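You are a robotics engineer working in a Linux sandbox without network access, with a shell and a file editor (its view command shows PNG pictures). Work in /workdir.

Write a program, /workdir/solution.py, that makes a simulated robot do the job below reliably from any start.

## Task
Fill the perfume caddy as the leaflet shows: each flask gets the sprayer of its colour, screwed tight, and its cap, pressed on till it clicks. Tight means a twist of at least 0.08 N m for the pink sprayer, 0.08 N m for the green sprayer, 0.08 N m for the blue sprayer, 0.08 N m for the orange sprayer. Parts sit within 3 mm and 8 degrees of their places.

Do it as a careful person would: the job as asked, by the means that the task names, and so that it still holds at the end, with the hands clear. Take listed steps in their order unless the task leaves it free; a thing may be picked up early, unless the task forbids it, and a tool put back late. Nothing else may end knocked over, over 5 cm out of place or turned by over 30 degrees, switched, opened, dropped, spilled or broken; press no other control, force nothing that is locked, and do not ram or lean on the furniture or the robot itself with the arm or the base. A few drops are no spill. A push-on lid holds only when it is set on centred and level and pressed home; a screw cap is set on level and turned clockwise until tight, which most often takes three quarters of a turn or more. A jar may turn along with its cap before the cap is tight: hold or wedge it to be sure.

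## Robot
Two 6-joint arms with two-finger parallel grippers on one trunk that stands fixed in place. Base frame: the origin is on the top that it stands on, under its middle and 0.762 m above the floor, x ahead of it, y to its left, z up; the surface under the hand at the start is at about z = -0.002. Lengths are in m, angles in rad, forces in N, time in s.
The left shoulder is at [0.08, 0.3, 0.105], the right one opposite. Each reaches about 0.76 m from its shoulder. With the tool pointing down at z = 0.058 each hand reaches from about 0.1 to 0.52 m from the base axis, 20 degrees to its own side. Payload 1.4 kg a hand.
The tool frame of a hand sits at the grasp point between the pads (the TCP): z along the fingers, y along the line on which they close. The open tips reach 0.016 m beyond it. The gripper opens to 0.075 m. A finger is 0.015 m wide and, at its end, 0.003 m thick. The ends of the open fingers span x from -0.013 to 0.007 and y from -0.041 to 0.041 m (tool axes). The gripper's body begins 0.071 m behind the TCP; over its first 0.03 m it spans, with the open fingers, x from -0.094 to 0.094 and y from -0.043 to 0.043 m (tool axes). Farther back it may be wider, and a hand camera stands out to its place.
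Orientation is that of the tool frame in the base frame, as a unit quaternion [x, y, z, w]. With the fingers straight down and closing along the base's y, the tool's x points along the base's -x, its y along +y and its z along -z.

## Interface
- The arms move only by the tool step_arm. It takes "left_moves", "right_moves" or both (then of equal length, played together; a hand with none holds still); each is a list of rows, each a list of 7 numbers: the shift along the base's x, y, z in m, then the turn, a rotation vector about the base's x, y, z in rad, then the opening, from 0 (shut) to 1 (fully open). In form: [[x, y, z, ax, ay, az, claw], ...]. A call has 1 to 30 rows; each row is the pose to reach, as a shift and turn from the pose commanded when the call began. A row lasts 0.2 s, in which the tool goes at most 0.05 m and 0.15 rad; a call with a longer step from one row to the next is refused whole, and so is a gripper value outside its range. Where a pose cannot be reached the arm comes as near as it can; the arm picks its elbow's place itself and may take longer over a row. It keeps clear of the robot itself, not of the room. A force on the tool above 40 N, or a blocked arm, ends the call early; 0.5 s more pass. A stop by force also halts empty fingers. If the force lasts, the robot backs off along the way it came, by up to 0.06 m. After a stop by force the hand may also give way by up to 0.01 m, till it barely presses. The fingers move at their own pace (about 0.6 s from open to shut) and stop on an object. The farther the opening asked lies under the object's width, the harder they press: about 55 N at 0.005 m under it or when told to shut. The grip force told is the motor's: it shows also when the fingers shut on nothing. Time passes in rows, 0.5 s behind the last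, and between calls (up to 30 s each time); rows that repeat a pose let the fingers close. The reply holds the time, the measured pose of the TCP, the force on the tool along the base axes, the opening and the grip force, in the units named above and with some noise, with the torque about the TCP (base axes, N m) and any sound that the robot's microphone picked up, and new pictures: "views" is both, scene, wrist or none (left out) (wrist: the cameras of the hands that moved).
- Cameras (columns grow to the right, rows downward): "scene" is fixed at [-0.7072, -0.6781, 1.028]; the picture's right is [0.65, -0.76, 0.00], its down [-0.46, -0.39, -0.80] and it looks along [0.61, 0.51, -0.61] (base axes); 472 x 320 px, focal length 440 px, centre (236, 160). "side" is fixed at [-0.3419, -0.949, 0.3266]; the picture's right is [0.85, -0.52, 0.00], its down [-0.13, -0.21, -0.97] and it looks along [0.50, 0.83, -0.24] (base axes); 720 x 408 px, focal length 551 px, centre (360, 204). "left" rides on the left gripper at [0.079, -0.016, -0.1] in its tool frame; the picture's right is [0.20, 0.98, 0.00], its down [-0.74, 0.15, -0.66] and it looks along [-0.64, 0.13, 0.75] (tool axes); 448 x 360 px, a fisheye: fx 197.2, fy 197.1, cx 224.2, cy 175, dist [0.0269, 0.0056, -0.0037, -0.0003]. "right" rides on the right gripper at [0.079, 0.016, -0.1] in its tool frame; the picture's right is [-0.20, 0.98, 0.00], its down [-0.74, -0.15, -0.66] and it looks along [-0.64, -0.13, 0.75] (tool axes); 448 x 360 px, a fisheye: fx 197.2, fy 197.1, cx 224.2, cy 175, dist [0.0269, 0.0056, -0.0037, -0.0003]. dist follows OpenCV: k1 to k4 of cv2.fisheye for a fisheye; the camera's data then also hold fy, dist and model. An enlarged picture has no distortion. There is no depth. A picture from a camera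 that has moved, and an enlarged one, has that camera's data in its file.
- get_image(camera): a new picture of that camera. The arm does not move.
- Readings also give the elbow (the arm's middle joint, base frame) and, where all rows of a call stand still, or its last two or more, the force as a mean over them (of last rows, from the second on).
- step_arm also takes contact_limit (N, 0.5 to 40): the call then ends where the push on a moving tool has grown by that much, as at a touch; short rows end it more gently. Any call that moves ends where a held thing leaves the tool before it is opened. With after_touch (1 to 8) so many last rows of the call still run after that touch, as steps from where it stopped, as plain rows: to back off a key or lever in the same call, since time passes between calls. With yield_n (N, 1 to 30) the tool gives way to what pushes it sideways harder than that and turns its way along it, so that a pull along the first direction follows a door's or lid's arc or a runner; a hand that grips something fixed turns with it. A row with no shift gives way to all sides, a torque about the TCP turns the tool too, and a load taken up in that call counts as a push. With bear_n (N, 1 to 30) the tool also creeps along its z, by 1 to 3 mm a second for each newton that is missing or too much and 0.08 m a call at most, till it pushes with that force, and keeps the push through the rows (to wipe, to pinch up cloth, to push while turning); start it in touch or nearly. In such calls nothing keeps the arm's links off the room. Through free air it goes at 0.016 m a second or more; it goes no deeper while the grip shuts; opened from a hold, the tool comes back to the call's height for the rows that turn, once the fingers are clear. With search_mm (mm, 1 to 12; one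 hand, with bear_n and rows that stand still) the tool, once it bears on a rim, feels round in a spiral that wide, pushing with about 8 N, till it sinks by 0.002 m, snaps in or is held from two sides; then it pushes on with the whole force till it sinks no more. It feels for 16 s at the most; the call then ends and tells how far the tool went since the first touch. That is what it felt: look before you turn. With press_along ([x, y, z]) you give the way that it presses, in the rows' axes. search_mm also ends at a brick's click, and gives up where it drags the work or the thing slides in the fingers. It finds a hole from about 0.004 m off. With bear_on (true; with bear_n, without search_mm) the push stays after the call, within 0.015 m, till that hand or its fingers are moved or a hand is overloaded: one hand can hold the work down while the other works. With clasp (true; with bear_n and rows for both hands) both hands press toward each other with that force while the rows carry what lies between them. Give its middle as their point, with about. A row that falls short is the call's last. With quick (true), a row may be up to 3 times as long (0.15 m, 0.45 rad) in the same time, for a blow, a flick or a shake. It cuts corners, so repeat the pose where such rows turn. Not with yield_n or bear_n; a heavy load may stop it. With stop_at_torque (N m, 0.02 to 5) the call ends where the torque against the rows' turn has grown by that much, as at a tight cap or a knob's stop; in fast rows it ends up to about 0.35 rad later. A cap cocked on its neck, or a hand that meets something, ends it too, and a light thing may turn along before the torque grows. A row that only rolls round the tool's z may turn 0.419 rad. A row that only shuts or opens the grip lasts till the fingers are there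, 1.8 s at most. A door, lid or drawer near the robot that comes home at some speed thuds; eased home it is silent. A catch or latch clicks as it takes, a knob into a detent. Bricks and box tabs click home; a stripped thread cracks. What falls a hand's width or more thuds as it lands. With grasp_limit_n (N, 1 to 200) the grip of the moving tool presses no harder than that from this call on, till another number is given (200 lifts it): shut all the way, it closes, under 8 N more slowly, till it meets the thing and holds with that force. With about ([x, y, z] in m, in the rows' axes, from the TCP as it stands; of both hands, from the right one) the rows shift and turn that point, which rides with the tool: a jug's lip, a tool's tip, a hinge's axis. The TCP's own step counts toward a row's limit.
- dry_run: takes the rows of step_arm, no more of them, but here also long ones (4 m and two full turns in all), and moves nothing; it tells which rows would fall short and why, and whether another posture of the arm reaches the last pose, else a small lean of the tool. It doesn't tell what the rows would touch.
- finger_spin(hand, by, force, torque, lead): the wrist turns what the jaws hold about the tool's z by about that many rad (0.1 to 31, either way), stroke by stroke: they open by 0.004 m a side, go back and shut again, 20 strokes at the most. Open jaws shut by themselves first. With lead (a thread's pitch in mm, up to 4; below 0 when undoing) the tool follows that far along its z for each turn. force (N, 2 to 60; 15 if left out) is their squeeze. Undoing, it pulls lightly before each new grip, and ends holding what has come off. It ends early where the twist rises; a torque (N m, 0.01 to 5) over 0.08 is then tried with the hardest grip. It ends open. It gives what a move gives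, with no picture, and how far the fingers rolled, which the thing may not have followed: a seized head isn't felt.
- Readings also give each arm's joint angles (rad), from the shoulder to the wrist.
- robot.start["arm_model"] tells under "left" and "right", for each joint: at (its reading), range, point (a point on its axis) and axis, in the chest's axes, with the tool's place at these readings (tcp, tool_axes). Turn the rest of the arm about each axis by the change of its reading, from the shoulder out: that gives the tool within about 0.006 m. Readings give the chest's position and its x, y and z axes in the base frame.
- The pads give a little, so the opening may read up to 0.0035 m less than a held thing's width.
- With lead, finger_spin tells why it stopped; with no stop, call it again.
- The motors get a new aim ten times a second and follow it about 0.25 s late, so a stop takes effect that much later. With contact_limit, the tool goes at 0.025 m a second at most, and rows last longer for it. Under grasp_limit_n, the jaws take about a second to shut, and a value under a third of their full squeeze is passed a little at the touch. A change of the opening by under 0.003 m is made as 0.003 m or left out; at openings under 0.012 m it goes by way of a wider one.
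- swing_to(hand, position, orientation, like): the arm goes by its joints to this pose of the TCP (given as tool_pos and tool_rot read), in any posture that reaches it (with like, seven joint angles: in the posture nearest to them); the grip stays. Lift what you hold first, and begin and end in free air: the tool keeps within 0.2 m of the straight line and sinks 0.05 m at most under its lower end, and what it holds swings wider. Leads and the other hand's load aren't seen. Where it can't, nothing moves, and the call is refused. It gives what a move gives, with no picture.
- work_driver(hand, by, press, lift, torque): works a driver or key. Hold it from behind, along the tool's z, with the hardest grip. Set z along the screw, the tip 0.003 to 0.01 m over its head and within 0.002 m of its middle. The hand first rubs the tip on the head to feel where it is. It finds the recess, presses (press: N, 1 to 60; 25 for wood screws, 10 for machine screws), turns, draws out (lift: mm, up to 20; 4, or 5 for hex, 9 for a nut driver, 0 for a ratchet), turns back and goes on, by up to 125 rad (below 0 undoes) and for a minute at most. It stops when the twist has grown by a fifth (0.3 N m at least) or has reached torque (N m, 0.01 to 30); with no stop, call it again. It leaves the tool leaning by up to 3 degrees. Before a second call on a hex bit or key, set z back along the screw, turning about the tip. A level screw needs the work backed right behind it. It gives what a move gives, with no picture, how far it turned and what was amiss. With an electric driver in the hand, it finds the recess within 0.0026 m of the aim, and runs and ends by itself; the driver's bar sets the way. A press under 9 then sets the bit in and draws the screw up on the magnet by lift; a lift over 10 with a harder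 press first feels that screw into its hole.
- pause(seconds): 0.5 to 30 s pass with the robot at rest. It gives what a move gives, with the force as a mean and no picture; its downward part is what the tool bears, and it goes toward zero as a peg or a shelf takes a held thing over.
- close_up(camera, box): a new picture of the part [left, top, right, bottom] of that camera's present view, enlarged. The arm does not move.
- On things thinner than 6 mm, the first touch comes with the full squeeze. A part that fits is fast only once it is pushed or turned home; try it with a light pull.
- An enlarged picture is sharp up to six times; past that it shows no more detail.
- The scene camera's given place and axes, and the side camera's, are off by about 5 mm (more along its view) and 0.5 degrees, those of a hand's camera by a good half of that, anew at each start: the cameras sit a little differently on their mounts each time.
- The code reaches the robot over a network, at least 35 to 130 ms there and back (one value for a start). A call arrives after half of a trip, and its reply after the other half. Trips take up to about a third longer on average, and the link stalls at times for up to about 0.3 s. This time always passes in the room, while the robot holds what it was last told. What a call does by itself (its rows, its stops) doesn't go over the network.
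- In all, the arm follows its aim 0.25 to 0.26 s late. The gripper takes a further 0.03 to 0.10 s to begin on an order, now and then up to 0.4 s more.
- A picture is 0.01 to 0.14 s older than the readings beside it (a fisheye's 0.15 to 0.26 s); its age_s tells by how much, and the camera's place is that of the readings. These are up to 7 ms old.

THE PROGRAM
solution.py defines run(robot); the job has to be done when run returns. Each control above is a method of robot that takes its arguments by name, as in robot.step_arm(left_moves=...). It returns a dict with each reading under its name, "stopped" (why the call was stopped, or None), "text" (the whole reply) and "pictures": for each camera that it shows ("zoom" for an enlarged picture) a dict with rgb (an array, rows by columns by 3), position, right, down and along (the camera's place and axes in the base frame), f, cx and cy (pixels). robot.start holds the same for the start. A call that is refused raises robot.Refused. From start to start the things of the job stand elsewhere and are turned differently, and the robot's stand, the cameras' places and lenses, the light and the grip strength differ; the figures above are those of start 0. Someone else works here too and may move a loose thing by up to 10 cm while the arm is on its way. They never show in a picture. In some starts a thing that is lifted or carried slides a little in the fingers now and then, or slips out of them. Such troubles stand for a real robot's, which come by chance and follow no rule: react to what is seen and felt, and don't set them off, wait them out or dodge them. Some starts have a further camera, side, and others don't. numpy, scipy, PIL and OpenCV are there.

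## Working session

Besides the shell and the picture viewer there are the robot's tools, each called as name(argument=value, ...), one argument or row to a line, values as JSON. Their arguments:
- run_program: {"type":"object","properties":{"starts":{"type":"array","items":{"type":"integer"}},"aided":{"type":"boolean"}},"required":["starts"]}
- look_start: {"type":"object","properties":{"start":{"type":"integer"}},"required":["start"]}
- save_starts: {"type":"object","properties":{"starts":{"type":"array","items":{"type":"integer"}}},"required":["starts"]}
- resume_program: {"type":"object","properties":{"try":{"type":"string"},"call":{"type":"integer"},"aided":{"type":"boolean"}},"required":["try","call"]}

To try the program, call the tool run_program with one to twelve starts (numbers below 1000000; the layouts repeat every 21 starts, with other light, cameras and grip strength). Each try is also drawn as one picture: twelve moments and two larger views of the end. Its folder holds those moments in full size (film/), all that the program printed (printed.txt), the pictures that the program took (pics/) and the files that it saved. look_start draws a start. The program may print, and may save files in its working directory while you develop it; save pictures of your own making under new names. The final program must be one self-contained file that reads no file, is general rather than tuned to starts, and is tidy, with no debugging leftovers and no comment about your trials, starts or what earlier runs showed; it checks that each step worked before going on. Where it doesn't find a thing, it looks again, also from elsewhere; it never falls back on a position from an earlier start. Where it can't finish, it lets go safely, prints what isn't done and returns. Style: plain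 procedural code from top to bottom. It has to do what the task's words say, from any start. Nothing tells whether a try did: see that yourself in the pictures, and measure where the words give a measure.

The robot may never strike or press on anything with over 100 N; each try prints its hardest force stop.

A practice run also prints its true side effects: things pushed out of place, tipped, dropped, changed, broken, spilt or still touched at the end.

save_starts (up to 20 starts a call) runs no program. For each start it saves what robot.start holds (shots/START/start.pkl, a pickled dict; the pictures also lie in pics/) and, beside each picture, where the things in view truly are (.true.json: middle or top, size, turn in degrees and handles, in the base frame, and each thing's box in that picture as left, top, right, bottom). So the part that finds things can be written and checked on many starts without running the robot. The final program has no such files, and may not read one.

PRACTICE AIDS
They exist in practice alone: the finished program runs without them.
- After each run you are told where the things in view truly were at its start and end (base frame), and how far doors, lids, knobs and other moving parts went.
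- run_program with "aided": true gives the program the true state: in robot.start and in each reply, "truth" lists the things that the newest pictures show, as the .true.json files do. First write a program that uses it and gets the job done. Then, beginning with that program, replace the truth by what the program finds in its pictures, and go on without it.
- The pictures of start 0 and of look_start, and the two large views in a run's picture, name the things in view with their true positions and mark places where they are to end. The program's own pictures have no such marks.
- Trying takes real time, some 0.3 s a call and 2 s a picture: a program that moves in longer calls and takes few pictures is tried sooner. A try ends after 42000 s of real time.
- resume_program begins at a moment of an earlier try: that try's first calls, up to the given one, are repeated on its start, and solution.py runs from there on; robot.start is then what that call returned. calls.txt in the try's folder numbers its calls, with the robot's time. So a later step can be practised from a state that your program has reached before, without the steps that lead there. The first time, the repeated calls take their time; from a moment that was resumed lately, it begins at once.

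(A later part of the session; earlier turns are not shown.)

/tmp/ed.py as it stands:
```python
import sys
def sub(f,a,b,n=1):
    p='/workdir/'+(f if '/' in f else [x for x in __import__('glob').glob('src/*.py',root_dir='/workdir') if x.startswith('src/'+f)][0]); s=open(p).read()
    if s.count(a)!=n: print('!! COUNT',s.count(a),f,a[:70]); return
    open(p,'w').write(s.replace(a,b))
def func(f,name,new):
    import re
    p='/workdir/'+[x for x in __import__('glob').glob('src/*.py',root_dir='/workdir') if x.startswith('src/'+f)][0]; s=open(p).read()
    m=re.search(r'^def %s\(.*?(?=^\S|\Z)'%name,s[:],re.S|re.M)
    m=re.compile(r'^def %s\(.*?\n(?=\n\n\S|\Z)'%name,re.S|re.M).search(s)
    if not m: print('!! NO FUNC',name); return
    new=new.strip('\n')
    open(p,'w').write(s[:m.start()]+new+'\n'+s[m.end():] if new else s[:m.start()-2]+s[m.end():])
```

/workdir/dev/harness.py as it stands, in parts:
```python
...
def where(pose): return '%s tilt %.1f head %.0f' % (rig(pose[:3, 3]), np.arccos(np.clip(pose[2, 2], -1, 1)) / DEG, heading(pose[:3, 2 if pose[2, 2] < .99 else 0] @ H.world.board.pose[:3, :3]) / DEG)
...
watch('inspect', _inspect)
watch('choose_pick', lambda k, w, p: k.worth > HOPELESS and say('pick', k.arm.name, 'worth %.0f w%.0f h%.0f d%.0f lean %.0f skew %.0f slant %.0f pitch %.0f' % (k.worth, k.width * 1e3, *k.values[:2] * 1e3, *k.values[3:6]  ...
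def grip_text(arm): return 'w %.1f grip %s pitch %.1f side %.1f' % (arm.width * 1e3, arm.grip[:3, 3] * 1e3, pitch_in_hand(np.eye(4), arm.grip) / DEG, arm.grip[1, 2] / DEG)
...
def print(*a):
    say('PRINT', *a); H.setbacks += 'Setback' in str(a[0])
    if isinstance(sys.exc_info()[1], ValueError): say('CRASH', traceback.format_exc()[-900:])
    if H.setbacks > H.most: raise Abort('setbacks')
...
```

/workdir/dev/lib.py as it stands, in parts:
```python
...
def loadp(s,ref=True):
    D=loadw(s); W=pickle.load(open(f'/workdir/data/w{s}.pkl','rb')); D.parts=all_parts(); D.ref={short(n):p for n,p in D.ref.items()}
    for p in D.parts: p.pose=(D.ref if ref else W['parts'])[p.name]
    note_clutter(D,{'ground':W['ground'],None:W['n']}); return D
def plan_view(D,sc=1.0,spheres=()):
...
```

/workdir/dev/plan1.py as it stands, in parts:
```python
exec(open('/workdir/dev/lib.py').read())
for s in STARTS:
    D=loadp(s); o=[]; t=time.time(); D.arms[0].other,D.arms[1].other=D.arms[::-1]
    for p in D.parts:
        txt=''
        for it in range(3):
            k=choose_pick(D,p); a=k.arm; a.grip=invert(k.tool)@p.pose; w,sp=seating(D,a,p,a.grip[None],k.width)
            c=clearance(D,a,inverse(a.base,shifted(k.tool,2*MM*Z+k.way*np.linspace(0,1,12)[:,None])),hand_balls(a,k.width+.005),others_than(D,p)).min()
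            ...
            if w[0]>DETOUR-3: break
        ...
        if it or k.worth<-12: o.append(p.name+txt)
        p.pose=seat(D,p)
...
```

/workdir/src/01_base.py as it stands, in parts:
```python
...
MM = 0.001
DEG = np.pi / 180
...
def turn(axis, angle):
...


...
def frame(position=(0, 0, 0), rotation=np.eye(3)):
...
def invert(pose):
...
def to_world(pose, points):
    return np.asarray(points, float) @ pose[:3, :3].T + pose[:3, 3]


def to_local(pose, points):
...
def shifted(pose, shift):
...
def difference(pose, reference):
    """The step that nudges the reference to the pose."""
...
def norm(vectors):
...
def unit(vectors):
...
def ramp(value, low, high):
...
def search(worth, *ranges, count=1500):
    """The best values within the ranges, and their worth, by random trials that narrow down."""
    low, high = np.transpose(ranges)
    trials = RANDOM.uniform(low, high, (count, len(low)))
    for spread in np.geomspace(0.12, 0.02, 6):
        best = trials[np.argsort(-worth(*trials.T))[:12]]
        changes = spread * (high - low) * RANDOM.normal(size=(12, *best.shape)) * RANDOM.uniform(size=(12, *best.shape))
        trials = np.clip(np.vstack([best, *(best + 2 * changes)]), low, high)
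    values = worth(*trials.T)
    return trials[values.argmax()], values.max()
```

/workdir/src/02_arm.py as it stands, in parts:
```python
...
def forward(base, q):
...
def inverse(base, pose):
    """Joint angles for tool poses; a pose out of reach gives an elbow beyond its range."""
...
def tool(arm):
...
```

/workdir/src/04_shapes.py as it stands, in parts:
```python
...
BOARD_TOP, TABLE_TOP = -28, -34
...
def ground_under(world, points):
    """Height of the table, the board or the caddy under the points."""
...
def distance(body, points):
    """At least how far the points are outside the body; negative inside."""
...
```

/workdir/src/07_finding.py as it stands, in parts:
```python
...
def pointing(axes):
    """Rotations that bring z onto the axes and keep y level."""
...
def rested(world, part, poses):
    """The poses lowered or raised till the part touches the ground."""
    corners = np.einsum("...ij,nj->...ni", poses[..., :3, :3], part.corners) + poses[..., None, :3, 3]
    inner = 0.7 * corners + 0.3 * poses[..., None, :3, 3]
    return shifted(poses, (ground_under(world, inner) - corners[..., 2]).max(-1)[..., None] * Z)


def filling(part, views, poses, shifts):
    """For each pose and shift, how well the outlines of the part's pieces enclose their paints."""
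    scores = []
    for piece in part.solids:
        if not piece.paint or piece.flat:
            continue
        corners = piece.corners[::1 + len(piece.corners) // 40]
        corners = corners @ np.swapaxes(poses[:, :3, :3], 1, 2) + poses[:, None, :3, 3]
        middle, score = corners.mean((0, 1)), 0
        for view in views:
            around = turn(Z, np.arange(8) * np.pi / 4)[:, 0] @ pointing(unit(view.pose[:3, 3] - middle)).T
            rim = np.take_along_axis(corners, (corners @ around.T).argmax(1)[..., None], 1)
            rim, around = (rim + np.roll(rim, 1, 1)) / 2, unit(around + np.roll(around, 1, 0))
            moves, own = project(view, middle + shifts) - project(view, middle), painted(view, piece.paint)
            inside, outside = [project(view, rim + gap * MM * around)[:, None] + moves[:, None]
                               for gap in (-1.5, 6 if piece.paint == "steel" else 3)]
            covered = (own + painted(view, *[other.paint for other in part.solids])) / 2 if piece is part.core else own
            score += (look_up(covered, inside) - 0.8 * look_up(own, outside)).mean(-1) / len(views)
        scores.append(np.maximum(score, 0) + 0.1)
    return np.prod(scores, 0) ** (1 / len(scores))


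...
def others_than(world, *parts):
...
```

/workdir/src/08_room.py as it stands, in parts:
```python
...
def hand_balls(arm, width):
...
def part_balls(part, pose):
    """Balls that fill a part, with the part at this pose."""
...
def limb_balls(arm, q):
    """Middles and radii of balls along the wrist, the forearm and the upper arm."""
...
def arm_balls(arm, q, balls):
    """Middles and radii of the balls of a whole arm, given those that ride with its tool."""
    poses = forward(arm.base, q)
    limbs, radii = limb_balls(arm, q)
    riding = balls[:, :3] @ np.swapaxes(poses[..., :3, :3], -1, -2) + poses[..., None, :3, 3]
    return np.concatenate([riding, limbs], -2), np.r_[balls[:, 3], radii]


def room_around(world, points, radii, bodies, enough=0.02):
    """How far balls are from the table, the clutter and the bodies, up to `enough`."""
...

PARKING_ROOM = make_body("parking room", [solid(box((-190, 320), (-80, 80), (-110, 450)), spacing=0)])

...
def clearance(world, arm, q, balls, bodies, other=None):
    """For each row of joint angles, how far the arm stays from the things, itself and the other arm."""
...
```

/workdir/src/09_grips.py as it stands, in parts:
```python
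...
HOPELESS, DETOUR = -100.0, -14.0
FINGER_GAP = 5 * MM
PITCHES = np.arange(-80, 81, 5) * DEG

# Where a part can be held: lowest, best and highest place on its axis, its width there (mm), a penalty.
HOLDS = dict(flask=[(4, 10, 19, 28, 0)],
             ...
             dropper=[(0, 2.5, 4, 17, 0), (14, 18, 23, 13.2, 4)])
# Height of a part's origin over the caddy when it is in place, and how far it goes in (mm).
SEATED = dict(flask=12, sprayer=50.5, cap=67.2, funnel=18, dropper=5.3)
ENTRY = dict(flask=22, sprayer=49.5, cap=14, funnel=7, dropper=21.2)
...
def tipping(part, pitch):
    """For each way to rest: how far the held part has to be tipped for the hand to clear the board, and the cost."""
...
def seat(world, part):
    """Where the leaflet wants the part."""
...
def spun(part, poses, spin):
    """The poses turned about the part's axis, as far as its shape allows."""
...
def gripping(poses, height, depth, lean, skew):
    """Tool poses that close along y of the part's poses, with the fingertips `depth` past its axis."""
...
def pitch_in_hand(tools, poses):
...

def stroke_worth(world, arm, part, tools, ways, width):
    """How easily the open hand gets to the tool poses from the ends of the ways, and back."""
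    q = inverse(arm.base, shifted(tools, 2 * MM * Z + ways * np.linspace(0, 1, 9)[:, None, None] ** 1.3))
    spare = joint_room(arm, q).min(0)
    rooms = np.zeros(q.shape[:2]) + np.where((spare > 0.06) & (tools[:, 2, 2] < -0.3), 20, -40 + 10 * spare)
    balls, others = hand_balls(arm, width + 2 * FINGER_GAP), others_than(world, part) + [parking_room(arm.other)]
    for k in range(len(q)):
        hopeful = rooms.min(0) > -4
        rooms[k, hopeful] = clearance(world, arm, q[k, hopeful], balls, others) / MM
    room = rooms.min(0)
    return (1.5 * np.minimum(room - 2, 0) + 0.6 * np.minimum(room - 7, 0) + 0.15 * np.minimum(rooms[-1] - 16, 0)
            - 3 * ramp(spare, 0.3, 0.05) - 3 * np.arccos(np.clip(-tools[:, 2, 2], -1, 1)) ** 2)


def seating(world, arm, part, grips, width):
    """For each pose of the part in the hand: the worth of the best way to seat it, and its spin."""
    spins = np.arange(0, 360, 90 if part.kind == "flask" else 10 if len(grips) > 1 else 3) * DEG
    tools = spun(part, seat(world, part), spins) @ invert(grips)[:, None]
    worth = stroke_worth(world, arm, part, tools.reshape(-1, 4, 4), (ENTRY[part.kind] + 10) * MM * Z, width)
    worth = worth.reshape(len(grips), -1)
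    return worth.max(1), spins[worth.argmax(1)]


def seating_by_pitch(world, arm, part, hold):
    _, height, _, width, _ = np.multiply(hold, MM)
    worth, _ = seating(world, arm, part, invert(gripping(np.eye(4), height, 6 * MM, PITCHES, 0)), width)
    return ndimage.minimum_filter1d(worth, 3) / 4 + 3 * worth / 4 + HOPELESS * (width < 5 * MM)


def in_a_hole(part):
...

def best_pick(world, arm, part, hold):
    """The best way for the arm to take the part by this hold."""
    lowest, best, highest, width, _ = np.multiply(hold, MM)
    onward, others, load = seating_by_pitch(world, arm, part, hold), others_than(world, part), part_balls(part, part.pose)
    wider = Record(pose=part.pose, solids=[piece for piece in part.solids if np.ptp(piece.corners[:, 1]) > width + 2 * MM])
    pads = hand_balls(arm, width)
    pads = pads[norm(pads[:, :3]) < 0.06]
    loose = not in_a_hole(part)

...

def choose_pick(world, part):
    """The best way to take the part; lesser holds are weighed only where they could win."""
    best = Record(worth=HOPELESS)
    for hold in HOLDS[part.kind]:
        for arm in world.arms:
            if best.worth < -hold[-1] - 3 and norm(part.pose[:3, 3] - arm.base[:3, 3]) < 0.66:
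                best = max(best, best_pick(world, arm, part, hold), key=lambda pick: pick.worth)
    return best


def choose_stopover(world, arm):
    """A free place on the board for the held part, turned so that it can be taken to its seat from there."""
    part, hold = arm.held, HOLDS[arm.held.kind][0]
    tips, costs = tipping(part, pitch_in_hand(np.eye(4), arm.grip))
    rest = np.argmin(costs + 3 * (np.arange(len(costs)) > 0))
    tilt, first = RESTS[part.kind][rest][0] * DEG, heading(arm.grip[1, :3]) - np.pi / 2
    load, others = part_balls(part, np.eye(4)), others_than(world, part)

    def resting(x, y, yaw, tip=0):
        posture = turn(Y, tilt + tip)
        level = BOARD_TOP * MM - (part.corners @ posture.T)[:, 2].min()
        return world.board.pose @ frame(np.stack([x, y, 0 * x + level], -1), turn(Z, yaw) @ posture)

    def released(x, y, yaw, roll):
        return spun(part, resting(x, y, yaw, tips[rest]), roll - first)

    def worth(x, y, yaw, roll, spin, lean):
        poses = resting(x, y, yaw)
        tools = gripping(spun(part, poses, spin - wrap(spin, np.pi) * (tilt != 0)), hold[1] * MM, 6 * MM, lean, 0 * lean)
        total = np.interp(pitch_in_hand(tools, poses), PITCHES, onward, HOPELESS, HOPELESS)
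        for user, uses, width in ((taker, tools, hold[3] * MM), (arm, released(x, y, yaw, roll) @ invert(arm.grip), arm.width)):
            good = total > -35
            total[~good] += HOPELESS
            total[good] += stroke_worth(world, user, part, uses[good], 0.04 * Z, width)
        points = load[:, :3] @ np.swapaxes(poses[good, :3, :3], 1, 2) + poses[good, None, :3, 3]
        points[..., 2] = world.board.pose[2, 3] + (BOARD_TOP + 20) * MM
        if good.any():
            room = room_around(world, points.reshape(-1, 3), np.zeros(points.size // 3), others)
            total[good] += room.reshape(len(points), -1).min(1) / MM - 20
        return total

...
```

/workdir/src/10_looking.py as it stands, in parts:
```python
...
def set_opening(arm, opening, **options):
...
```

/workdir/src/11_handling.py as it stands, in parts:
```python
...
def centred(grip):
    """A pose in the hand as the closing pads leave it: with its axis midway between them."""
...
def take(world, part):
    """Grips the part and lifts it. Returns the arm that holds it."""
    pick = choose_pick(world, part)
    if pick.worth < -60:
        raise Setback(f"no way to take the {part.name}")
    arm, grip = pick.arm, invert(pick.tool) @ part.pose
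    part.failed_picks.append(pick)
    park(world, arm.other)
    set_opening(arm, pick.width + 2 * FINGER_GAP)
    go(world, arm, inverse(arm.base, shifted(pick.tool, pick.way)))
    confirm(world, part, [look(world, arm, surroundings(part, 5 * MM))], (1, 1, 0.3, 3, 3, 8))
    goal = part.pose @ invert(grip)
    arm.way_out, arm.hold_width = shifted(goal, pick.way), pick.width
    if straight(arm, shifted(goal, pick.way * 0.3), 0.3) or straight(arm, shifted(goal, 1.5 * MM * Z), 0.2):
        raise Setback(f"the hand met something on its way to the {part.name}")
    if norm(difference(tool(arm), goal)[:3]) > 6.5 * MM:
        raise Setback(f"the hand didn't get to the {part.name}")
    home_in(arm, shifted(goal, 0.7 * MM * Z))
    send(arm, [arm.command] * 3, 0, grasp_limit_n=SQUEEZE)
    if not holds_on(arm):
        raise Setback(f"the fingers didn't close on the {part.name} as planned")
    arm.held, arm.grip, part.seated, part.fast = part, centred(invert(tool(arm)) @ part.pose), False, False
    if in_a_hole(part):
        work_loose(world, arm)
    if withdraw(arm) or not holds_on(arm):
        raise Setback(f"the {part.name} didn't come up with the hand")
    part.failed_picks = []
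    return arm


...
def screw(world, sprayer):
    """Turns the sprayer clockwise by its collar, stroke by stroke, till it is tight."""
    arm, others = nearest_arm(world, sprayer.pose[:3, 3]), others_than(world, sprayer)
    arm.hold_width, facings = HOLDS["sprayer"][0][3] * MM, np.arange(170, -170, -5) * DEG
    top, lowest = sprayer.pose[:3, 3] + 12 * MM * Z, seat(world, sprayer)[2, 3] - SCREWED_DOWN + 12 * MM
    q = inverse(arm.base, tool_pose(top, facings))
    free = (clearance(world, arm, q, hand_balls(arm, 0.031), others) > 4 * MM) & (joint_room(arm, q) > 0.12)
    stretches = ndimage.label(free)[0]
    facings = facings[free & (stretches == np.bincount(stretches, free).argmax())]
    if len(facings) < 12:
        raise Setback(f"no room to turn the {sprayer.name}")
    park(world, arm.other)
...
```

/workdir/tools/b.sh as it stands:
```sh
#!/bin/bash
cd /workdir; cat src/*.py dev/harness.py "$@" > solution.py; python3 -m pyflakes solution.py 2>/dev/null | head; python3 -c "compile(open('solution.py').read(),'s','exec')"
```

```bash
cd /workdir && cat > /tmp/p4.py <<'EOF'
exec(open('/workdir/tools/ed.py').read())
sub('09',"""    return (1.5 * np.minimum(room - 2, 0) + 0.6 * np.minimum(room - 7, 0) + 0.15 * np.minimum(rooms[-1] - 16, 0)
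""","""    return (np.interp(room, (-80, -4.1, -4, 0, 2, 7), (-200, -45, -30, -8, -3, 0)) + 0.15 * np.minimum(rooms[-1] - 16, 0)
""")
EOF
python3 /tmp/p4.py
cat > dev/plan2.py <<'EOF'
exec(open('/workdir/dev/lib.py').read())
cases=eval(sys.argv[1]); ims=[]
def txt(D,p):
    k=choose_pick(D,p)
    if k.worth<=HOPELESS: return 'none'
    a=k.arm; c=clearance(D,a,inverse(a.base,shifted(k.tool,2*MM*Z+k.way*np.linspace(0,1,12)[:,None])),hand_balls(a,k.width+.01),others_than(D,p)).min()
    return '%s%.0f w%.0f c%.1f h%.0f lean%.0f sk%.0f p%.0f'%(a.name[0],k.worth,k.width*1e3,c*1e3,k.values[0]*1e3,k.values[3]/DEG,k.values[4]/DEG,pitch_in_hand(k.tool,p.pose)/DEG)
for s,cols in cases:
    D=loadp(s); o=[]; cv2.imwrite(f'/tmp/pv{s}.png',plan_view(D,1.6)[130:620,650:1330]); now={p.name:txt(D,p) for p in D.parts if p.kind=='sprayer' and p.colour[0] in cols}
    for p in D.parts:
        if p.name in now: print(s,p.name,'first:',now[p.name],'| in turn:',txt(D,p),'|',txt(D,p),flush=True)
        p.pose=seat(D,p)
EOF
export OMP_NUM_THREADS=1 OPENBLAS_NUM_THREADS=1
python3 dev/plan2.py "[(1,'bo'),(5,'bo'),(10,'b'),(8,'o')]" > /tmp/o1 2>&1 & python3 dev/plan2.py "[(18,'pbo'),(19,'bo'),(13,'o')]" > /tmp/o2 2>&1; wait; cat /tmp/o1 /tmp/o2; python3 tools/mont.py /tmp/m.png 3 560 /tmp/pv{1,5,10,18,19,13}.png
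```

```text
1 blue sprayer first: r-21 w22 c2.0 h-1 lean-17 sk-1 p-107 | in turn: r-24 w22 c1.3 h2 lean-23 sk-13 p-113 | r-21 w22 c2.1 h1 lean-17 sk0 p-107
1 orange sprayer first: r-26 w13 c0.1 h19 lean-39 sk-7 p51 | in turn: r-58 w13 c-16.1 h20 lean-28 sk-0 p62 | r-61 w22 c-23.5 h-2 lean-38 sk0 p52
5 blue sprayer first: r-19 w22 c0.7 h1 lean-34 sk4 p58 | in turn: r-37 w3 c2.0 h-20 lean-16 sk-21 p76 | r-30 w3 c1.8 h-20 lean-16 sk8 p75
5 orange sprayer first: r-6 w22 c5.2 h-0 lean-35 sk0 p56 | in turn: r-18 w22 c4.4 h3 lean2 sk-0 p93 | r-15 w22 c1.9 h2 lean-26 sk7 p64
10 blue sprayer first: r-38 w3 c0.1 h-48 lean5 sk15 p96 | in turn: r-36 w3 c-0.4 h-50 lean0 sk-1 p91 | r-40 w3 c-1.2 h-50 lean2 sk1 p93
8 orange sprayer first: l-31 w3 c2.4 h-51 lean-44 sk-5 p-134 | in turn: l-28 w3 c2.1 h-48 lean-49 sk-0 p-139 | r-33 w3 c5.1 h-51 lean10 sk3 p100
18 pink sprayer first: l-22 w22 c2.1 h2 lean-12 sk3 p-102 | in turn: l-21 w22 c1.5 h-1 lean-8 sk-0 p-97 | l-20 w22 c2.4 h-0 lean-11 sk-2 p-100
18 blue sprayer first: r-42 w3 c-1.9 h-37 lean-25 sk4 p-116 | in turn: r-42 w3 c-1.6 h-39 lean-24 sk4 p-115 | r-45 w3 c-2.3 h-44 lean-23 sk-2 p-113
18 orange sprayer first: r-26 w3 c3.2 h-28 lean-17 sk4 p74 | in turn: r-24 w3 c6.9 h-33 lean-47 sk1 p44 | r-23 w3 c5.9 h-30 lean-42 sk3 p48
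19 blue sprayer first: r-38 w22 c-12.2 h3 lean-40 sk-5 p50 | in turn: r-58 w22 c-17.1 h0 lean-30 sk-1 p60 | r-57 w22 c-17.7 h-1 lean-30 sk1 p60
19 orange sprayer first: l-21 w3 c4.6 h-35 lean-12 sk-1 p-102 | in turn: r-24 w3 c3.8 h-23 lean-11 sk-0 p79 | r-28 w3 c3.1 h-20 lean-10 sk-10 p80
13 orange sprayer first: r-31 w13 c3.3 h20 lean13 sk1 p-78 | in turn: r-32 w13 c2.4 h19 lean10 sk10 p-80 | r-30 w13 c1.9 h18 lean10 sk2 p-80
```

View /tmp/m.png

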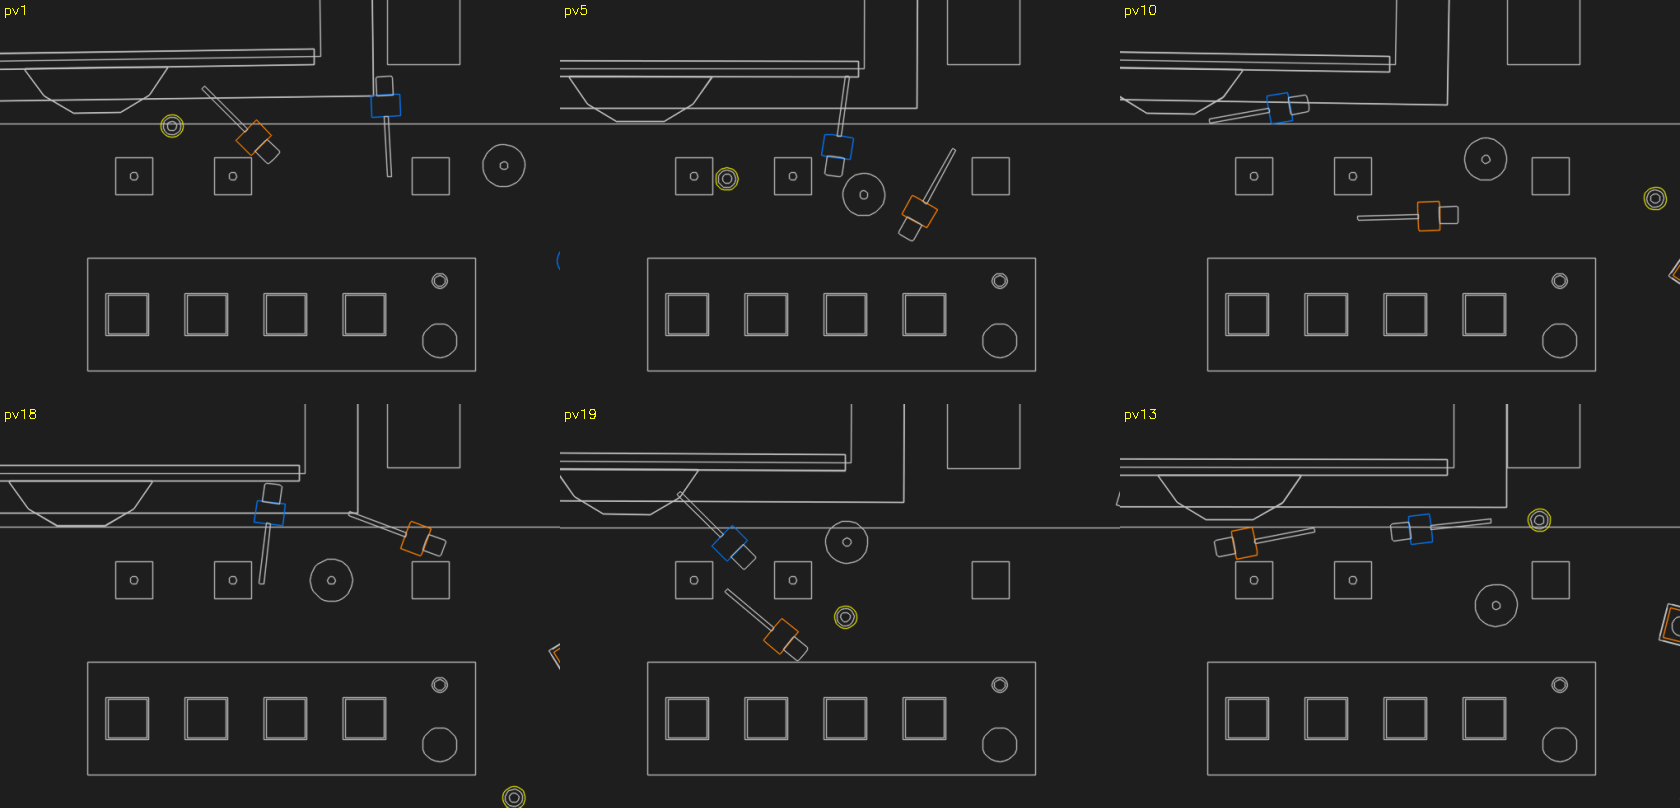

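```bash
cd /workdir && cat > /tmp/p5.py <<'EOF'
exec(open('/workdir/tools/ed.py').read())
s=open('/workdir/src/09_grips.py').read()
a=s.index('# Where a part can be held'); b=s.index("# Height of a part's origin")
s=s[:a]+'''
def make_hold(lowest, best, highest, width, cost=0, swivel=0.0):
    """A stretch of a part's axis to hold it by, and its width there (mm). The closing pads may swivel the part."""
    return Record(heights=(lowest * MM, highest * MM), best=best * MM, width=width * MM, cost=cost, swivel=swivel,
                  opening=(width + 18 * swivel) * MM + 2 * FINGER_GAP)


HOLDS = dict(flask=[make_hold(4, 10, 19, 28)],
             sprayer=[make_hold(-3, 0, 5, 21.8), make_hold(15, 17, 20, 13, 4), make_hold(-51, -25, -17, 3.2, 4),
                      make_hold(-46, -25, -20, 3.2, 8, 0.7)],
             cap=[make_hold(-2, 3, 11, 25.1)],
             funnel=[make_hold(12, 13.5, 15.5, 6.1), make_hold(-12, -10.5, -9, 32, 3)],
             dropper=[make_hold(0, 2.5, 4, 17), make_hold(14, 18, 23, 13.2, 4)])
'''+s[b:]
open('/workdir/src/09_grips.py','w').write(s)
sub('09',"def stroke_worth(world, arm, part, tools, ways, width):","def stroke_worth(world, arm, part, tools, ways, opening):")
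sub('09',"hand_balls(arm, width + 2 * FINGER_GAP), others_than","hand_balls(arm, opening), others_than")
sub('09',"(ENTRY[part.kind] + 10) * MM * Z, width)","(ENTRY[part.kind] + 12) * MM * Z, width + 2 * FINGER_GAP)")
func('09','seating_by_pitch','''def seating_by_pitch(world, arm, part, hold):
    worth, _ = seating(world, arm, part, invert(gripping(np.eye(4), hold.best, 6 * MM, PITCHES, 0)), hold.width)
    return ndimage.minimum_filter1d(worth, 3) / 4 + 3 * worth / 4 + HOPELESS * (hold.width < 5 * MM)
''')
func('09','best_pick','''def best_pick(world, arm, part, hold, count):
    """The best way for the arm to take the part by this hold."""
    onward, others, load = seating_by_pitch(world, arm, part, hold), others_than(world, part), part_balls(part, np.eye(4))
    wider = Record(pose=np.eye(4), solids=[piece for piece in part.solids if np.ptp(piece.corners[:, 1]) > hold.width + 2 * MM])
    pads = hand_balls(arm, hold.width)
    pads, loose = pads[norm(pads[:, :3]) < 0.06], not in_a_hole(part)

    def stroke(height, depth, spin, lean, skew, slant, length, swivel):
        point = frame(part.pose[:3, 3] + np.multiply.outer(height, part.pose[:3, 2]))
        poses = point @ frame(rotation=turn(Z, swivel)) @ invert(point) @ spun(part, part.pose, spin)
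        ways = -gripping(poses, 0, 0, slant, skew)[..., :3, 2] * length[..., None]
        return poses, gripping(poses, height, depth, lean, skew), ways

    def worth(*values):
        (poses, tools, ways), (height, depth, _, _, skew, slant, length, swivel) = stroke(*values), values
        pitch, slope = pitch_in_hand(tools, poses), np.abs(tools[:, 2, 1])
        total = np.maximum(np.interp(pitch, PITCHES, onward, HOPELESS, HOPELESS), DETOUR - tipping(part, pitch)[1].min(1))
        total -= (hold.cost + 2 * ((height - hold.best) / np.ptp(hold.heights)) ** 2 + 0.5 * (6 - depth / MM) + 14 * np.abs(skew)
                  + 4 * slant ** 2 + 30 * (0.075 - length) + 4 * swivel ** 2 + 12 * slope ** 2 - HOPELESS * (slope > 0.65))
        for failed in part.failed_picks:
            total -= 10 * (failed.arm is arm) * ramp(norm(difference(tools, failed.tool) * np.repeat([10, 1], 3)), 0.6, 0.2)
        good = total > HOPELESS
        total[good] += stroke_worth(world, arm, part, tools[good], ways[good], hold.opening)
        good = total > max(total.max() - 25, HOPELESS)
        if good.any():
            room = room_for(world, load, shifted(poses[good], ways[good] * np.linspace(0, 1, 9)[:, None, None]), others) / MM
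            total[good] += 2 * loose * np.minimum(room.min(0) - room_now, 0) + 0.2 * np.minimum(room[-1] - 14, 0)
            if wider.solids:
                gaps = distance(wider, to_world(invert(poses[good]) @ tools[good], pads[:, :3])) - pads[:, 3]
                total[good] += 2 * np.minimum(gaps.min(1) / MM - 2, 0)
        return np.where(good, total, total - 25)

    room_now = room_for(world, load, part.pose, others) / MM
    values, total = search(worth, hold.heights, (3.5 * MM, 6 * MM), (-3.5, 3.5), (-1.1, 1.1),
                           np.multiply((-0.45, 0.45), loose and part.kind != "flask"), np.multiply((-0.9, 0.9), loose),
                           (0.035 if loose else 0.055, 0.075), (-hold.swivel, hold.swivel), count=count)
    _, pose, way = stroke(*values)
    return Record(arm=arm, hold=hold, height=values[0], tool=pose, way=way, worth=total, values=values)
''')
func('09','choose_pick','''def choose_pick(world, part):
    """The best way to take the part. Lesser holds and a longer search are tried only where they could win."""
    best = Record(worth=HOPELESS)
    for count, enough in ((1500, -3), (9000, DETOUR - 7)):
        for hold in HOLDS[part.kind]:
            for arm in world.arms:
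                if best.worth < enough - hold.cost and norm(part.pose[:3, 3] - arm.base[:3, 3]) < 0.66:
                    best = max(best, best_pick(world, arm, part, hold, count), key=lambda pick: pick.worth)
    return best
''')
sub('09',"hold[1] * MM, 6 * MM, lean","hold.best, 6 * MM, lean")
sub('09',"""        for user, uses, width in ((taker, tools, hold[3] * MM), (arm, released(x, y, yaw, roll) @ invert(arm.grip), arm.width)):""","""        for user, uses, width in ((taker, tools, hold.width), (arm, released(x, y, yaw, roll) @ invert(arm.grip), arm.width)):""")
sub('09',"""0.04 * Z, width)
        points = load[:, :3] @ np.swapaxes(poses[good, :3, :3], 1, 2) + poses[good, None, :3, 3]
        points[..., 2] = world.board.pose[2, 3] + (BOARD_TOP + 20) * MM
        if good.any():
            room = room_around(world, points.reshape(-1, 3), np.zeros(points.size // 3), others)
            total[good] += room.reshape(len(points), -1).min(1) / MM - 20
""","""0.04 * Z, width + 2 * FINGER_GAP)
        if good.any():
            total[good] += room_for(world, shadow, resting(x, y, yaw, np.eye(3), 0)[good], others) / MM - 20
""")
sub('09',"""    load, others = part_balls(part, np.eye(4)), others_than(world, part)

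    def resting(x, y, yaw, tip=0):
        posture = turn(Y, tilt + tip)
        level = BOARD_TOP * MM - (part.corners @ posture.T)[:, 2].min()
        return world.board.pose @ frame(np.stack([x, y, 0 * x + level], -1), turn(Z, yaw) @ posture)
""","""    shadow, others = part_balls(part, frame(rotation=turn(Y, tilt))) * (1, 1, 0, 0) + (0, 0, 20 * MM, 0), others_than(world, part)

    def place(x, y, yaw):
        return world.board.pose @ frame(np.stack([x, y, 0 * x + BOARD_TOP * MM], -1), turn(Z, yaw))

    def resting(x, y, yaw, tip=0):
        posture = turn(Y, tilt + tip)
        return place(x, y, yaw) @ frame(-(part.corners @ posture[2]).min() * Z, posture)
""")
sub('09',"resting(x, y, yaw, np.eye(3), 0)[good]","place(x, y, yaw)[good]")
sub('01',"    return np.asarray(points, float) @ pose[:3, :3].T + pose[:3, 3]\n","""    \"\"\"Points given in a pose's axes; several poses give a set of points each.\"\"\"
    return np.asarray(points, float) @ np.swapaxes(pose[..., :3, :3], -1, -2) + (pose[..., None, :3, 3] if pose.ndim > 2 else pose[:3, 3])
""")
sub('08','''PARKING_ROOM = make_body''','''def room_for(world, balls, poses, bodies):
    """For each pose, the least room around balls that ride with it."""
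    middles = to_world(poses, balls[:, :3])
    room = room_around(world, middles.reshape(-1, 3), np.resize(balls[:, 3], middles.size // 3), bodies)
    return room.reshape(middles.shape[:-1]).min(-1)


PARKING_ROOM = make_body''')
sub('08','''    poses = forward(arm.base, q)
    limbs, radii = limb_balls(arm, q)
    riding = balls[:, :3] @ np.swapaxes(poses[..., :3, :3], -1, -2) + poses[..., None, :3, 3]
    return np.concatenate([riding, limbs], -2)''','''    limbs, radii = limb_balls(arm, q)
    return np.concatenate([to_world(forward(arm.base, q), balls[:, :3]), limbs], -2)''')
sub('07','''    corners = np.einsum("...ij,nj->...ni", poses[..., :3, :3], part.corners) + poses[..., None, :3, 3]
''','''    corners = to_world(poses, part.corners)
''')
sub('07','''        corners = piece.corners[::1 + len(piece.corners) // 40]
        corners = corners @ np.swapaxes(poses[:, :3, :3], 1, 2) + poses[:, None, :3, 3]
''','''        corners = to_world(poses, piece.corners[::1 + len(piece.corners) // 40])
''')
sub('11',"set_opening(arm, pick.width + 2 * FINGER_GAP)","set_opening(arm, pick.hold.opening)")
sub('11',"shifted(goal, pick.way), pick.width","shifted(goal, pick.way), pick.hold.width")
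sub('11','HOLDS["sprayer"][0][3] * MM','HOLDS["sprayer"][0].width')
sub('11',"centred(invert(tool(arm)) @ part.pose), False","centred(invert(tool(arm)) @ part.pose, pick.height), False")
func('11','centred','''def centred(grip, height):
    """A pose in the hand as pads that close at this height of its axis leave it: midway between them."""
    axis, point = grip[:3, 2], to_world(grip, height * Z)
    swing = Rotation.align_vectors([unit(axis * (1, 0, 1))], [axis])[0].as_matrix()
    return frame(point * (1, 0, 1), swing @ grip[:3, :3]) @ frame(-height * Z)
'''.replace("Rotation.align_vectors([unit(axis * (1, 0, 1))], [axis])[0].as_matrix()","turn(unit(np.cross(Y, axis)), np.arcsin(axis[1]))"))
EOF
python3 /tmp/p5.py; sed -i 's/k\.width/k.hold.width/g' dev/harness.py dev/plan1.py dev/plan2.py
sed -i 's/hand_balls(a,k.hold.width+.01)/hand_balls(a,k.hold.opening)/; s/ p%.0f.%(a.name/ p%.0f sw%.0f'"'"'%(a.name/; s/pitch_in_hand(k.tool,p.pose)\/DEG)/pitch_in_hand(k.tool,p.pose)\/DEG,k.values[7]\/DEG)/' dev/plan2.py
sed -i "s/slant %.0f pitch %.0f' % (k.worth/slant %.0f pitch %.0f swivel %.0f' % (k.worth/; s/pitch_in_hand(k.tool, p.pose) \/ DEG)))/pitch_in_hand(k.tool, p.pose) \/ DEG, k.values[7] \/ DEG)))/" dev/harness.py
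tools/b.sh; export OMP_NUM_THREADS=1 OPENBLAS_NUM_THREADS=1
python3 -c "
exec(open('/workdir/dev/lib.py').read())
g=frame([.01,.01,0],pointing(unit(np.array([1,.6,.2])))); print(centred(g,-.02), to_world(g,-.02*Z), to_world(centred(g,-.02),-.02*Z))"
time (python3 dev/plan2.py "[(1,'o'),(5,'b'),(10,'b'),(8,'o')]" > /tmp/o1 2>&1 & python3 dev/plan2.py "[(18,'bo'),(19,'bo'),(13,'o')]" > /tmp/o2 2>&1; wait); cat /tmp/o1 /tmp/o2
```

```text
[[ 0.2  -0.02  0.98  0.01]
 [ 0.1   0.99  0.    0.  ]
 [-0.98  0.1   0.2   0.  ]
 [ 0.    0.    0.    1.  ]] [-0.01 -0.   -0.  ] [-0.01  0.   -0.  ]
1 orange sprayer first: r-19 w13 c1.6 h20 lean-41 sk-3 p49 sw0 | in turn: r-49 w13 c-3.7 h20 lean-45 sk-7 p45 sw0 | l-49 w3 c-1.8 h-34 lean-25 sk-2 p-102 sw40
5 blue sprayer first: r-19 w22 c0.9 h-1 lean-33 sk-1 p58 sw0 | in turn: r-33 w3 c1.0 h-33 lean-21 sk5 p71 sw0 | r-33 w3 c2.0 h-24 lean-20 sk-5 p72 sw0
10 blue sprayer first: r-33 w3 c0.3 h-51 lean2 sk1 p92 sw0 | in turn: r-35 w3 c0.2 h-46 lean4 sk-4 p95 sw0 | r-38 w3 c-0.2 h-48 lean7 sk4 p98 sw0
8 orange sprayer first: l-28 w3 c2.5 h-51 lean-43 sk3 p-133 sw0 | in turn: r-31 w3 c4.1 h-51 lean9 sk3 p99 sw0 | r-31 w3 c4.5 h-50 lean3 sk-1 p93 sw0
18 blue sprayer first: r-39 w3 c-1.2 h-33 lean-28 sk2 p-118 sw0 | in turn: r-44 w3 c-2.0 h-43 lean-21 sk-2 p-112 sw0 | r-43 w3 c-1.7 h-40 lean-24 sk3 p-114 sw0
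18 orange sprayer first: r-25 w3 c7.0 h-33 lean-47 sk-1 p43 sw0 | in turn: r-22 w3 c7.1 h-33 lean-43 sk0 p47 sw0 | r-23 w3 c6.9 h-31 lean-42 sk0 p48 sw0
19 blue sprayer first: r-38 w22 c-20.7 h1 lean-38 sk8 p52 sw0 | in turn: r-55 w13 c-19.3 h18 lean-25 sk7 p65 sw0 | r-46 w13 c-18.4 h19 lean-25 sk9 p65 sw0
19 orange sprayer first: l-20 w3 c7.1 h-34 lean-1 sk0 p-91 sw0 | in turn: r-23 w3 c3.3 h-20 lean-10 sk1 p80 sw0 | l-23 w3 c2.0 h-19 lean-9 sk-1 p82 sw0
13 orange sprayer first: r-29 w13 c2.4 h18 lean10 sk1 p-80 sw0 | in turn: r-26 w13 c2.4 h19 lean25 sk-0 p-65 sw0 | r-30 w13 c3.6 h20 lean14 sk5 p-77 sw0
real	2m43.348s
user	4m57.389s
sys	0m7.664s
```

```bash
cd /workdir && python3 - <<'EOF'
exec(open('/workdir/tools/ed.py').read())
sub('09',"(-80, -4.1, -4, 0, 2, 7), (-200, -45, -30, -8, -3, 0)","(-80, -4, -3.9, 0, 2, 7), (-200, -55, -30, -8, -3, 0)")
EOF
cat > dev/plan3.py <<'EOF'
exec(open('/workdir/dev/lib.py').read())
for s,name in eval(sys.argv[1]):
  for mode in ('first','turn'):
    D=loadp(s); p=next(x for x in D.parts if x.name==name)
    if mode=='turn':
        for x in D.parts[:D.parts.index(p) if 0 else [y.name for y in D.parts].index(name)]: x.pose=seat(D,x)
    print(s,name,mode,to_local(D.origin,p.pose[:3,3])*1e3,p.pose[:3,2]@D.origin[:3,:3])
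    for hold in HOLDS['sprayer']:
        for a in D.arms:
            k=best_pick(D,a,p,hold,9000)
            if k.worth<-60: continue
            q=inverse(a.base,shifted(k.tool,2*MM*Z+k.way*np.linspace(0,1,12)[:,None])); b=hand_balls(a,hold.opening); o=[]
            for body in others_than(D,p):
                for i,pc in enumerate(body.solids):
                    if pc.flat: continue
                    m,r=arm_balls(a,q,b); d=distance(Record(pose=body.pose,solids=[pc]),m)-r
                    if d.min()<3*MM: st,bi=np.unravel_index(d.argmin(),d.shape); o.append('%s%d:%.0f@%d%s'%(body.name,i,d.min()*1e3,st,(b[bi,:3]*1e3).round().astype(int) if bi<len(b) else 'limb%d'%(bi-len(b))))
            print('  ',a.name[0],'%.0f w%.0f'%(k.worth,hold.width*1e3),'h%.0f'%(k.height*1e3),(k.values[[3,4,5,7]]/DEG).round(),' '.join(o),flush=True)
EOF
export OMP_NUM_THREADS=1 OPENBLAS_NUM_THREADS=1
python3 dev/plan3.py "[(19,'blue sprayer'),(10,'blue sprayer')]" > /tmp/o1 2>&1 & python3 dev/plan3.py "[(1,'orange sprayer'),(18,'blue sprayer')]" > /tmp/o2 2>&1; wait; cat /tmp/o1 /tmp/o2
```

```text
19 blue sprayer first [-85.09 133.   -16.96] [ 0.71 -0.71 -0.  ]
19 blue sprayer turn [-85.09 133.   -16.96] [ 0.71 -0.71 -0.  ]
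10 blue sprayer first [-92.67 156.59 -23.12] [ 0.98  0.18 -0.01]
   l -45 w13 h19 [-22.   1. -14.   0.] board0:0@0[  5 -13  11] board3:0@0[ -5 -23 -49] board4:-2@0[-39 -20 -38] chest3:-2@5[-80  35 -77] chest4:-2@5[-80  35 -77]
   r -37 w3 h-43 [ 7. 12.  9.  0.] board0:-0@0[-4  8 14] board3:1@0[ -5  18 -49] chest5:3@0[-19 -10 -13] chest6:1@0[-16 -35 -77]
   r -55 w3 h-36 [28. 15. 28. 17.] board0:-3@0[-4 15 14] board3:-2@0[  1  19 -23] chest5:-2@0[ -7 -20 -30] chest6:2@1[  0 -35 -77]
10 blue sprayer turn [-92.67 156.59 -23.12] [ 0.98  0.18 -0.01]
   l -49 w13 h15 [-19.  23.  48.   0.] board0:0@0[  5 -13  11] board3:0@0[ -5 -23 -49] board4:1@1[-30 -20 -38] chest1:2@0[-80  35 -77] chest3:-0@11[-80  35 -77] chest4:-0@11[-80  35 -77]
   r -32 w3 h-50 [ 2. -1.  2.  0.] board0:-0@0[-4  8 14] board3:3@0[ -5  18 -49] chest6:-0@0[-16 -35 -77]
   r -51 w3 h-45 [21. -4. 13. 18.] board0:-2@0[-4 15 14] board3:2@9[ 5 15  5] chest5:-1@0[ -5 -19 -23] chest6:1@0[  0 -35 -77]
1 orange sprayer first [-21.19 134.13 -17.15] [ 0.71 -0.71  0.  ]
   r -30 w13 h18 [-41. -18. -27.   0.] board4:-1@0[-27  15 -13] caddy0:1@0[  87   17 -110] chest3:-0@10[-84 -23 -49] chest4:-0@10[-84 -23 -49]
   l -55 w3 h-34 [-25.  16.  21.  38.] board0:2@0[  5 -15  14] board4:-2@0[-20 -22 -38] chest1:3@0[  0  35 -77] chest3:-1@11[  0  35 -77] chest4:-1@11[  0  35 -77] chest6:1@0[  0  35 -77]
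1 orange sprayer turn [-21.19 134.13 -17.15] [ 0.71 -0.71  0.  ]
   l -54 w3 h-28 [-28.  -2.  23.  40.] board4:-3@0[-15 -20 -30] chest1:3@0[  0  35 -77] chest3:-3@0limb0 chest4:-3@0limb0 chest6:-0@0[  0  35 -77]
18 blue sprayer first [ -8.88 155.95 -23.47] [ 0.12  0.99 -0.01]
   r -54 w22 h0 [-34.  -3. -18.   0.] board0:-3@0[  4 -19   2] chest1:0@0[-57  25 -38] chest2:2@0[-70  27 -49] chest3:-3@6[-80  35 -77] chest4:-3@6[-80  35 -77] funnel0:1@0[ -5 -27 -49] funnel1:-2@1[ -5 -27 -49]
   r -40 w3 h-34 [-27.  -5. -24.   0.] board0:-1@0[ 5 -8 14] board4:-1@0[  0  14 -30] chest1:-1@0[-84  18 -49] chest3:3@6[-80  35 -77] chest4:3@6[-80  35 -77]
   r -52 w3 h-21 [-41.  -2. -32.  23.] board0:-2@0[  5 -15  14] board4:-2@0[ -2  22 -38] caddy0:-2@0[  87   17 -110] chest1:2@0[-84 -24 -49] chest2:3@0[-84 -24 -49] chest3:1@11[-84 -24 -49] chest4:1@11[-84 -24 -49] funnel1:1@0[ -5 -24 -49]
18 blue sprayer turn [ -8.88 155.95 -23.47] [ 0.12  0.99 -0.01]
   r -44 w3 h-42 [-25.   1. -41.   0.] board0:-1@0[ 5 -8 14] board4:-2@0[ 5  8 14] blue flask0:-2@0[  87   17 -110] blue flask1:1@0[  87   17 -110]
```

```bash
cd /workdir && cat > dev/plan4.py <<'EOF'
exec(open('/workdir/dev/lib.py').read())
def txt(D,p):
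    k=choose_pick(D,p)
    if k.worth<=HOPELESS: return 'none'
    a=k.arm; c=clearance(D,a,inverse(a.base,shifted(k.tool,2*MM*Z+k.way*np.linspace(0,1,12)[:,None])),hand_balls(a,k.hold.opening),others_than(D,p)).min()
    return '%s%.0f w%.0f c%.1f h%.0f l%.0f sk%.0f sw%.0f'%(a.name[0],k.worth,k.hold.width*1e3,c*1e3,k.values[0]*1e3,k.values[3]/DEG,k.values[4]/DEG,k.values[7]/DEG)
for s,col in eval(sys.argv[1]):
    o=[]
    for sh in (0,.03):
        D=loadp(s); d=-sh*D.origin[:3,1]
        for b in [D.board,D.caddy]+[p for p in D.parts if ground_under(D,p.pose[:3,3])>D.origin[2,3]-.03]: b.pose=shifted(b.pose,d)
        for p in D.parts:
            if p.kind=='sprayer' and p.colour[0]==col: o.append(txt(D,p)); break
            p.pose=seat(D,p)
    print(s,col,(to_local(D.board.pose,p.pose[:3,3])*1e3).round(),' | '.join(o),flush=True)
EOF
export OMP_NUM_THREADS=1 OPENBLAS_NUM_THREADS=1
python3 dev/plan4.py "[(19,'b'),(10,'b'),(0,'b'),(3,'o'),(5,'b'),(7,'o')]" > /tmp/o1 2>&1 & python3 dev/plan4.py "[(1,'o'),(18,'b'),(8,'o'),(11,'o'),(13,'o'),(14,'o')]" > /tmp/o2 2>&1; wait; cat /tmp/o1 /tmp/o2
```

```text
19 b [-85. 133. -17.] r-57 w3 c-2.7 h-35 l-49 sk-5 sw36 | r-28 w22 c-0.1 h3 l-30 sk13 sw0
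10 b [-93. 187. -23.] r-37 w3 c-0.2 h-50 l5 sk-3 sw0 | r-21 w22 c0.4 h-2 l-27 sk12 sw0
0 b [-70. 110. -17.] l-25 w3 c2.1 h-44 l-21 sk0 sw0 | l-25 w3 c2.1 h-46 l-17 sk-3 sw0
3 o [-22. 141. -17.] r-24 w3 c2.3 h-51 l-21 sk2 sw0 | r-24 w3 c5.0 h-41 l-20 sk-1 sw0
5 b [ -3. 127. -17.] r-32 w3 c1.5 h-34 l-21 sk-0 sw0 | r-22 w22 c2.0 h-2 l-17 sk-2 sw0
7 o [-62. 125. -17.] l-26 w3 c2.1 h-51 l-28 sk2 sw0 | l-26 w3 c2.1 h-51 l-24 sk1 sw0
1 o [-21. 134. -17.] l-54 w3 c-2.7 h-35 l-26 sk3 sw39 | l-31 w3 c2.3 h-31 l-27 sk-4 sw32
18 b [ -9. 186. -23.] r-46 w3 c-2.6 h-46 l-21 sk-1 sw0 | r-31 w3 c2.9 h-26 l-17 sk-4 sw0
8 o [-92. 130. -18.] l-27 w3 c2.6 h-51 l-43 sk-1 sw0 | r-25 w3 c5.6 h-51 l1 sk4 sw0
11 o [ 10. 196. -23.] r-25 w3 c3.9 h-40 l2 sk-1 sw0 | r-23 w3 c5.7 h-40 l8 sk-2 sw0
13 o [-119.  133.  -17.] r-29 w13 c3.0 h20 l11 sk-0 sw0 | r-24 w13 c3.3 h19 l3 sk-0 sw0
14 o [-73. 127. -18.] r-26 w3 c2.3 h-51 l-28 sk0 sw0 | l-25 w3 c2.1 h-51 l-29 sk0 sw0
```

```bash
cd /workdir && python3 - <<'EOF'
exec(open('/workdir/tools/ed.py').read())
sub('11',"pick.worth < -60","pick.worth < -65")
sub('01',"np.geomspace(0.12, 0.02, 6):","np.geomspace(0.12, 0.02, 5 + count // 1000):")
EOF
tools/b.sh
```

```text
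(no output)
```

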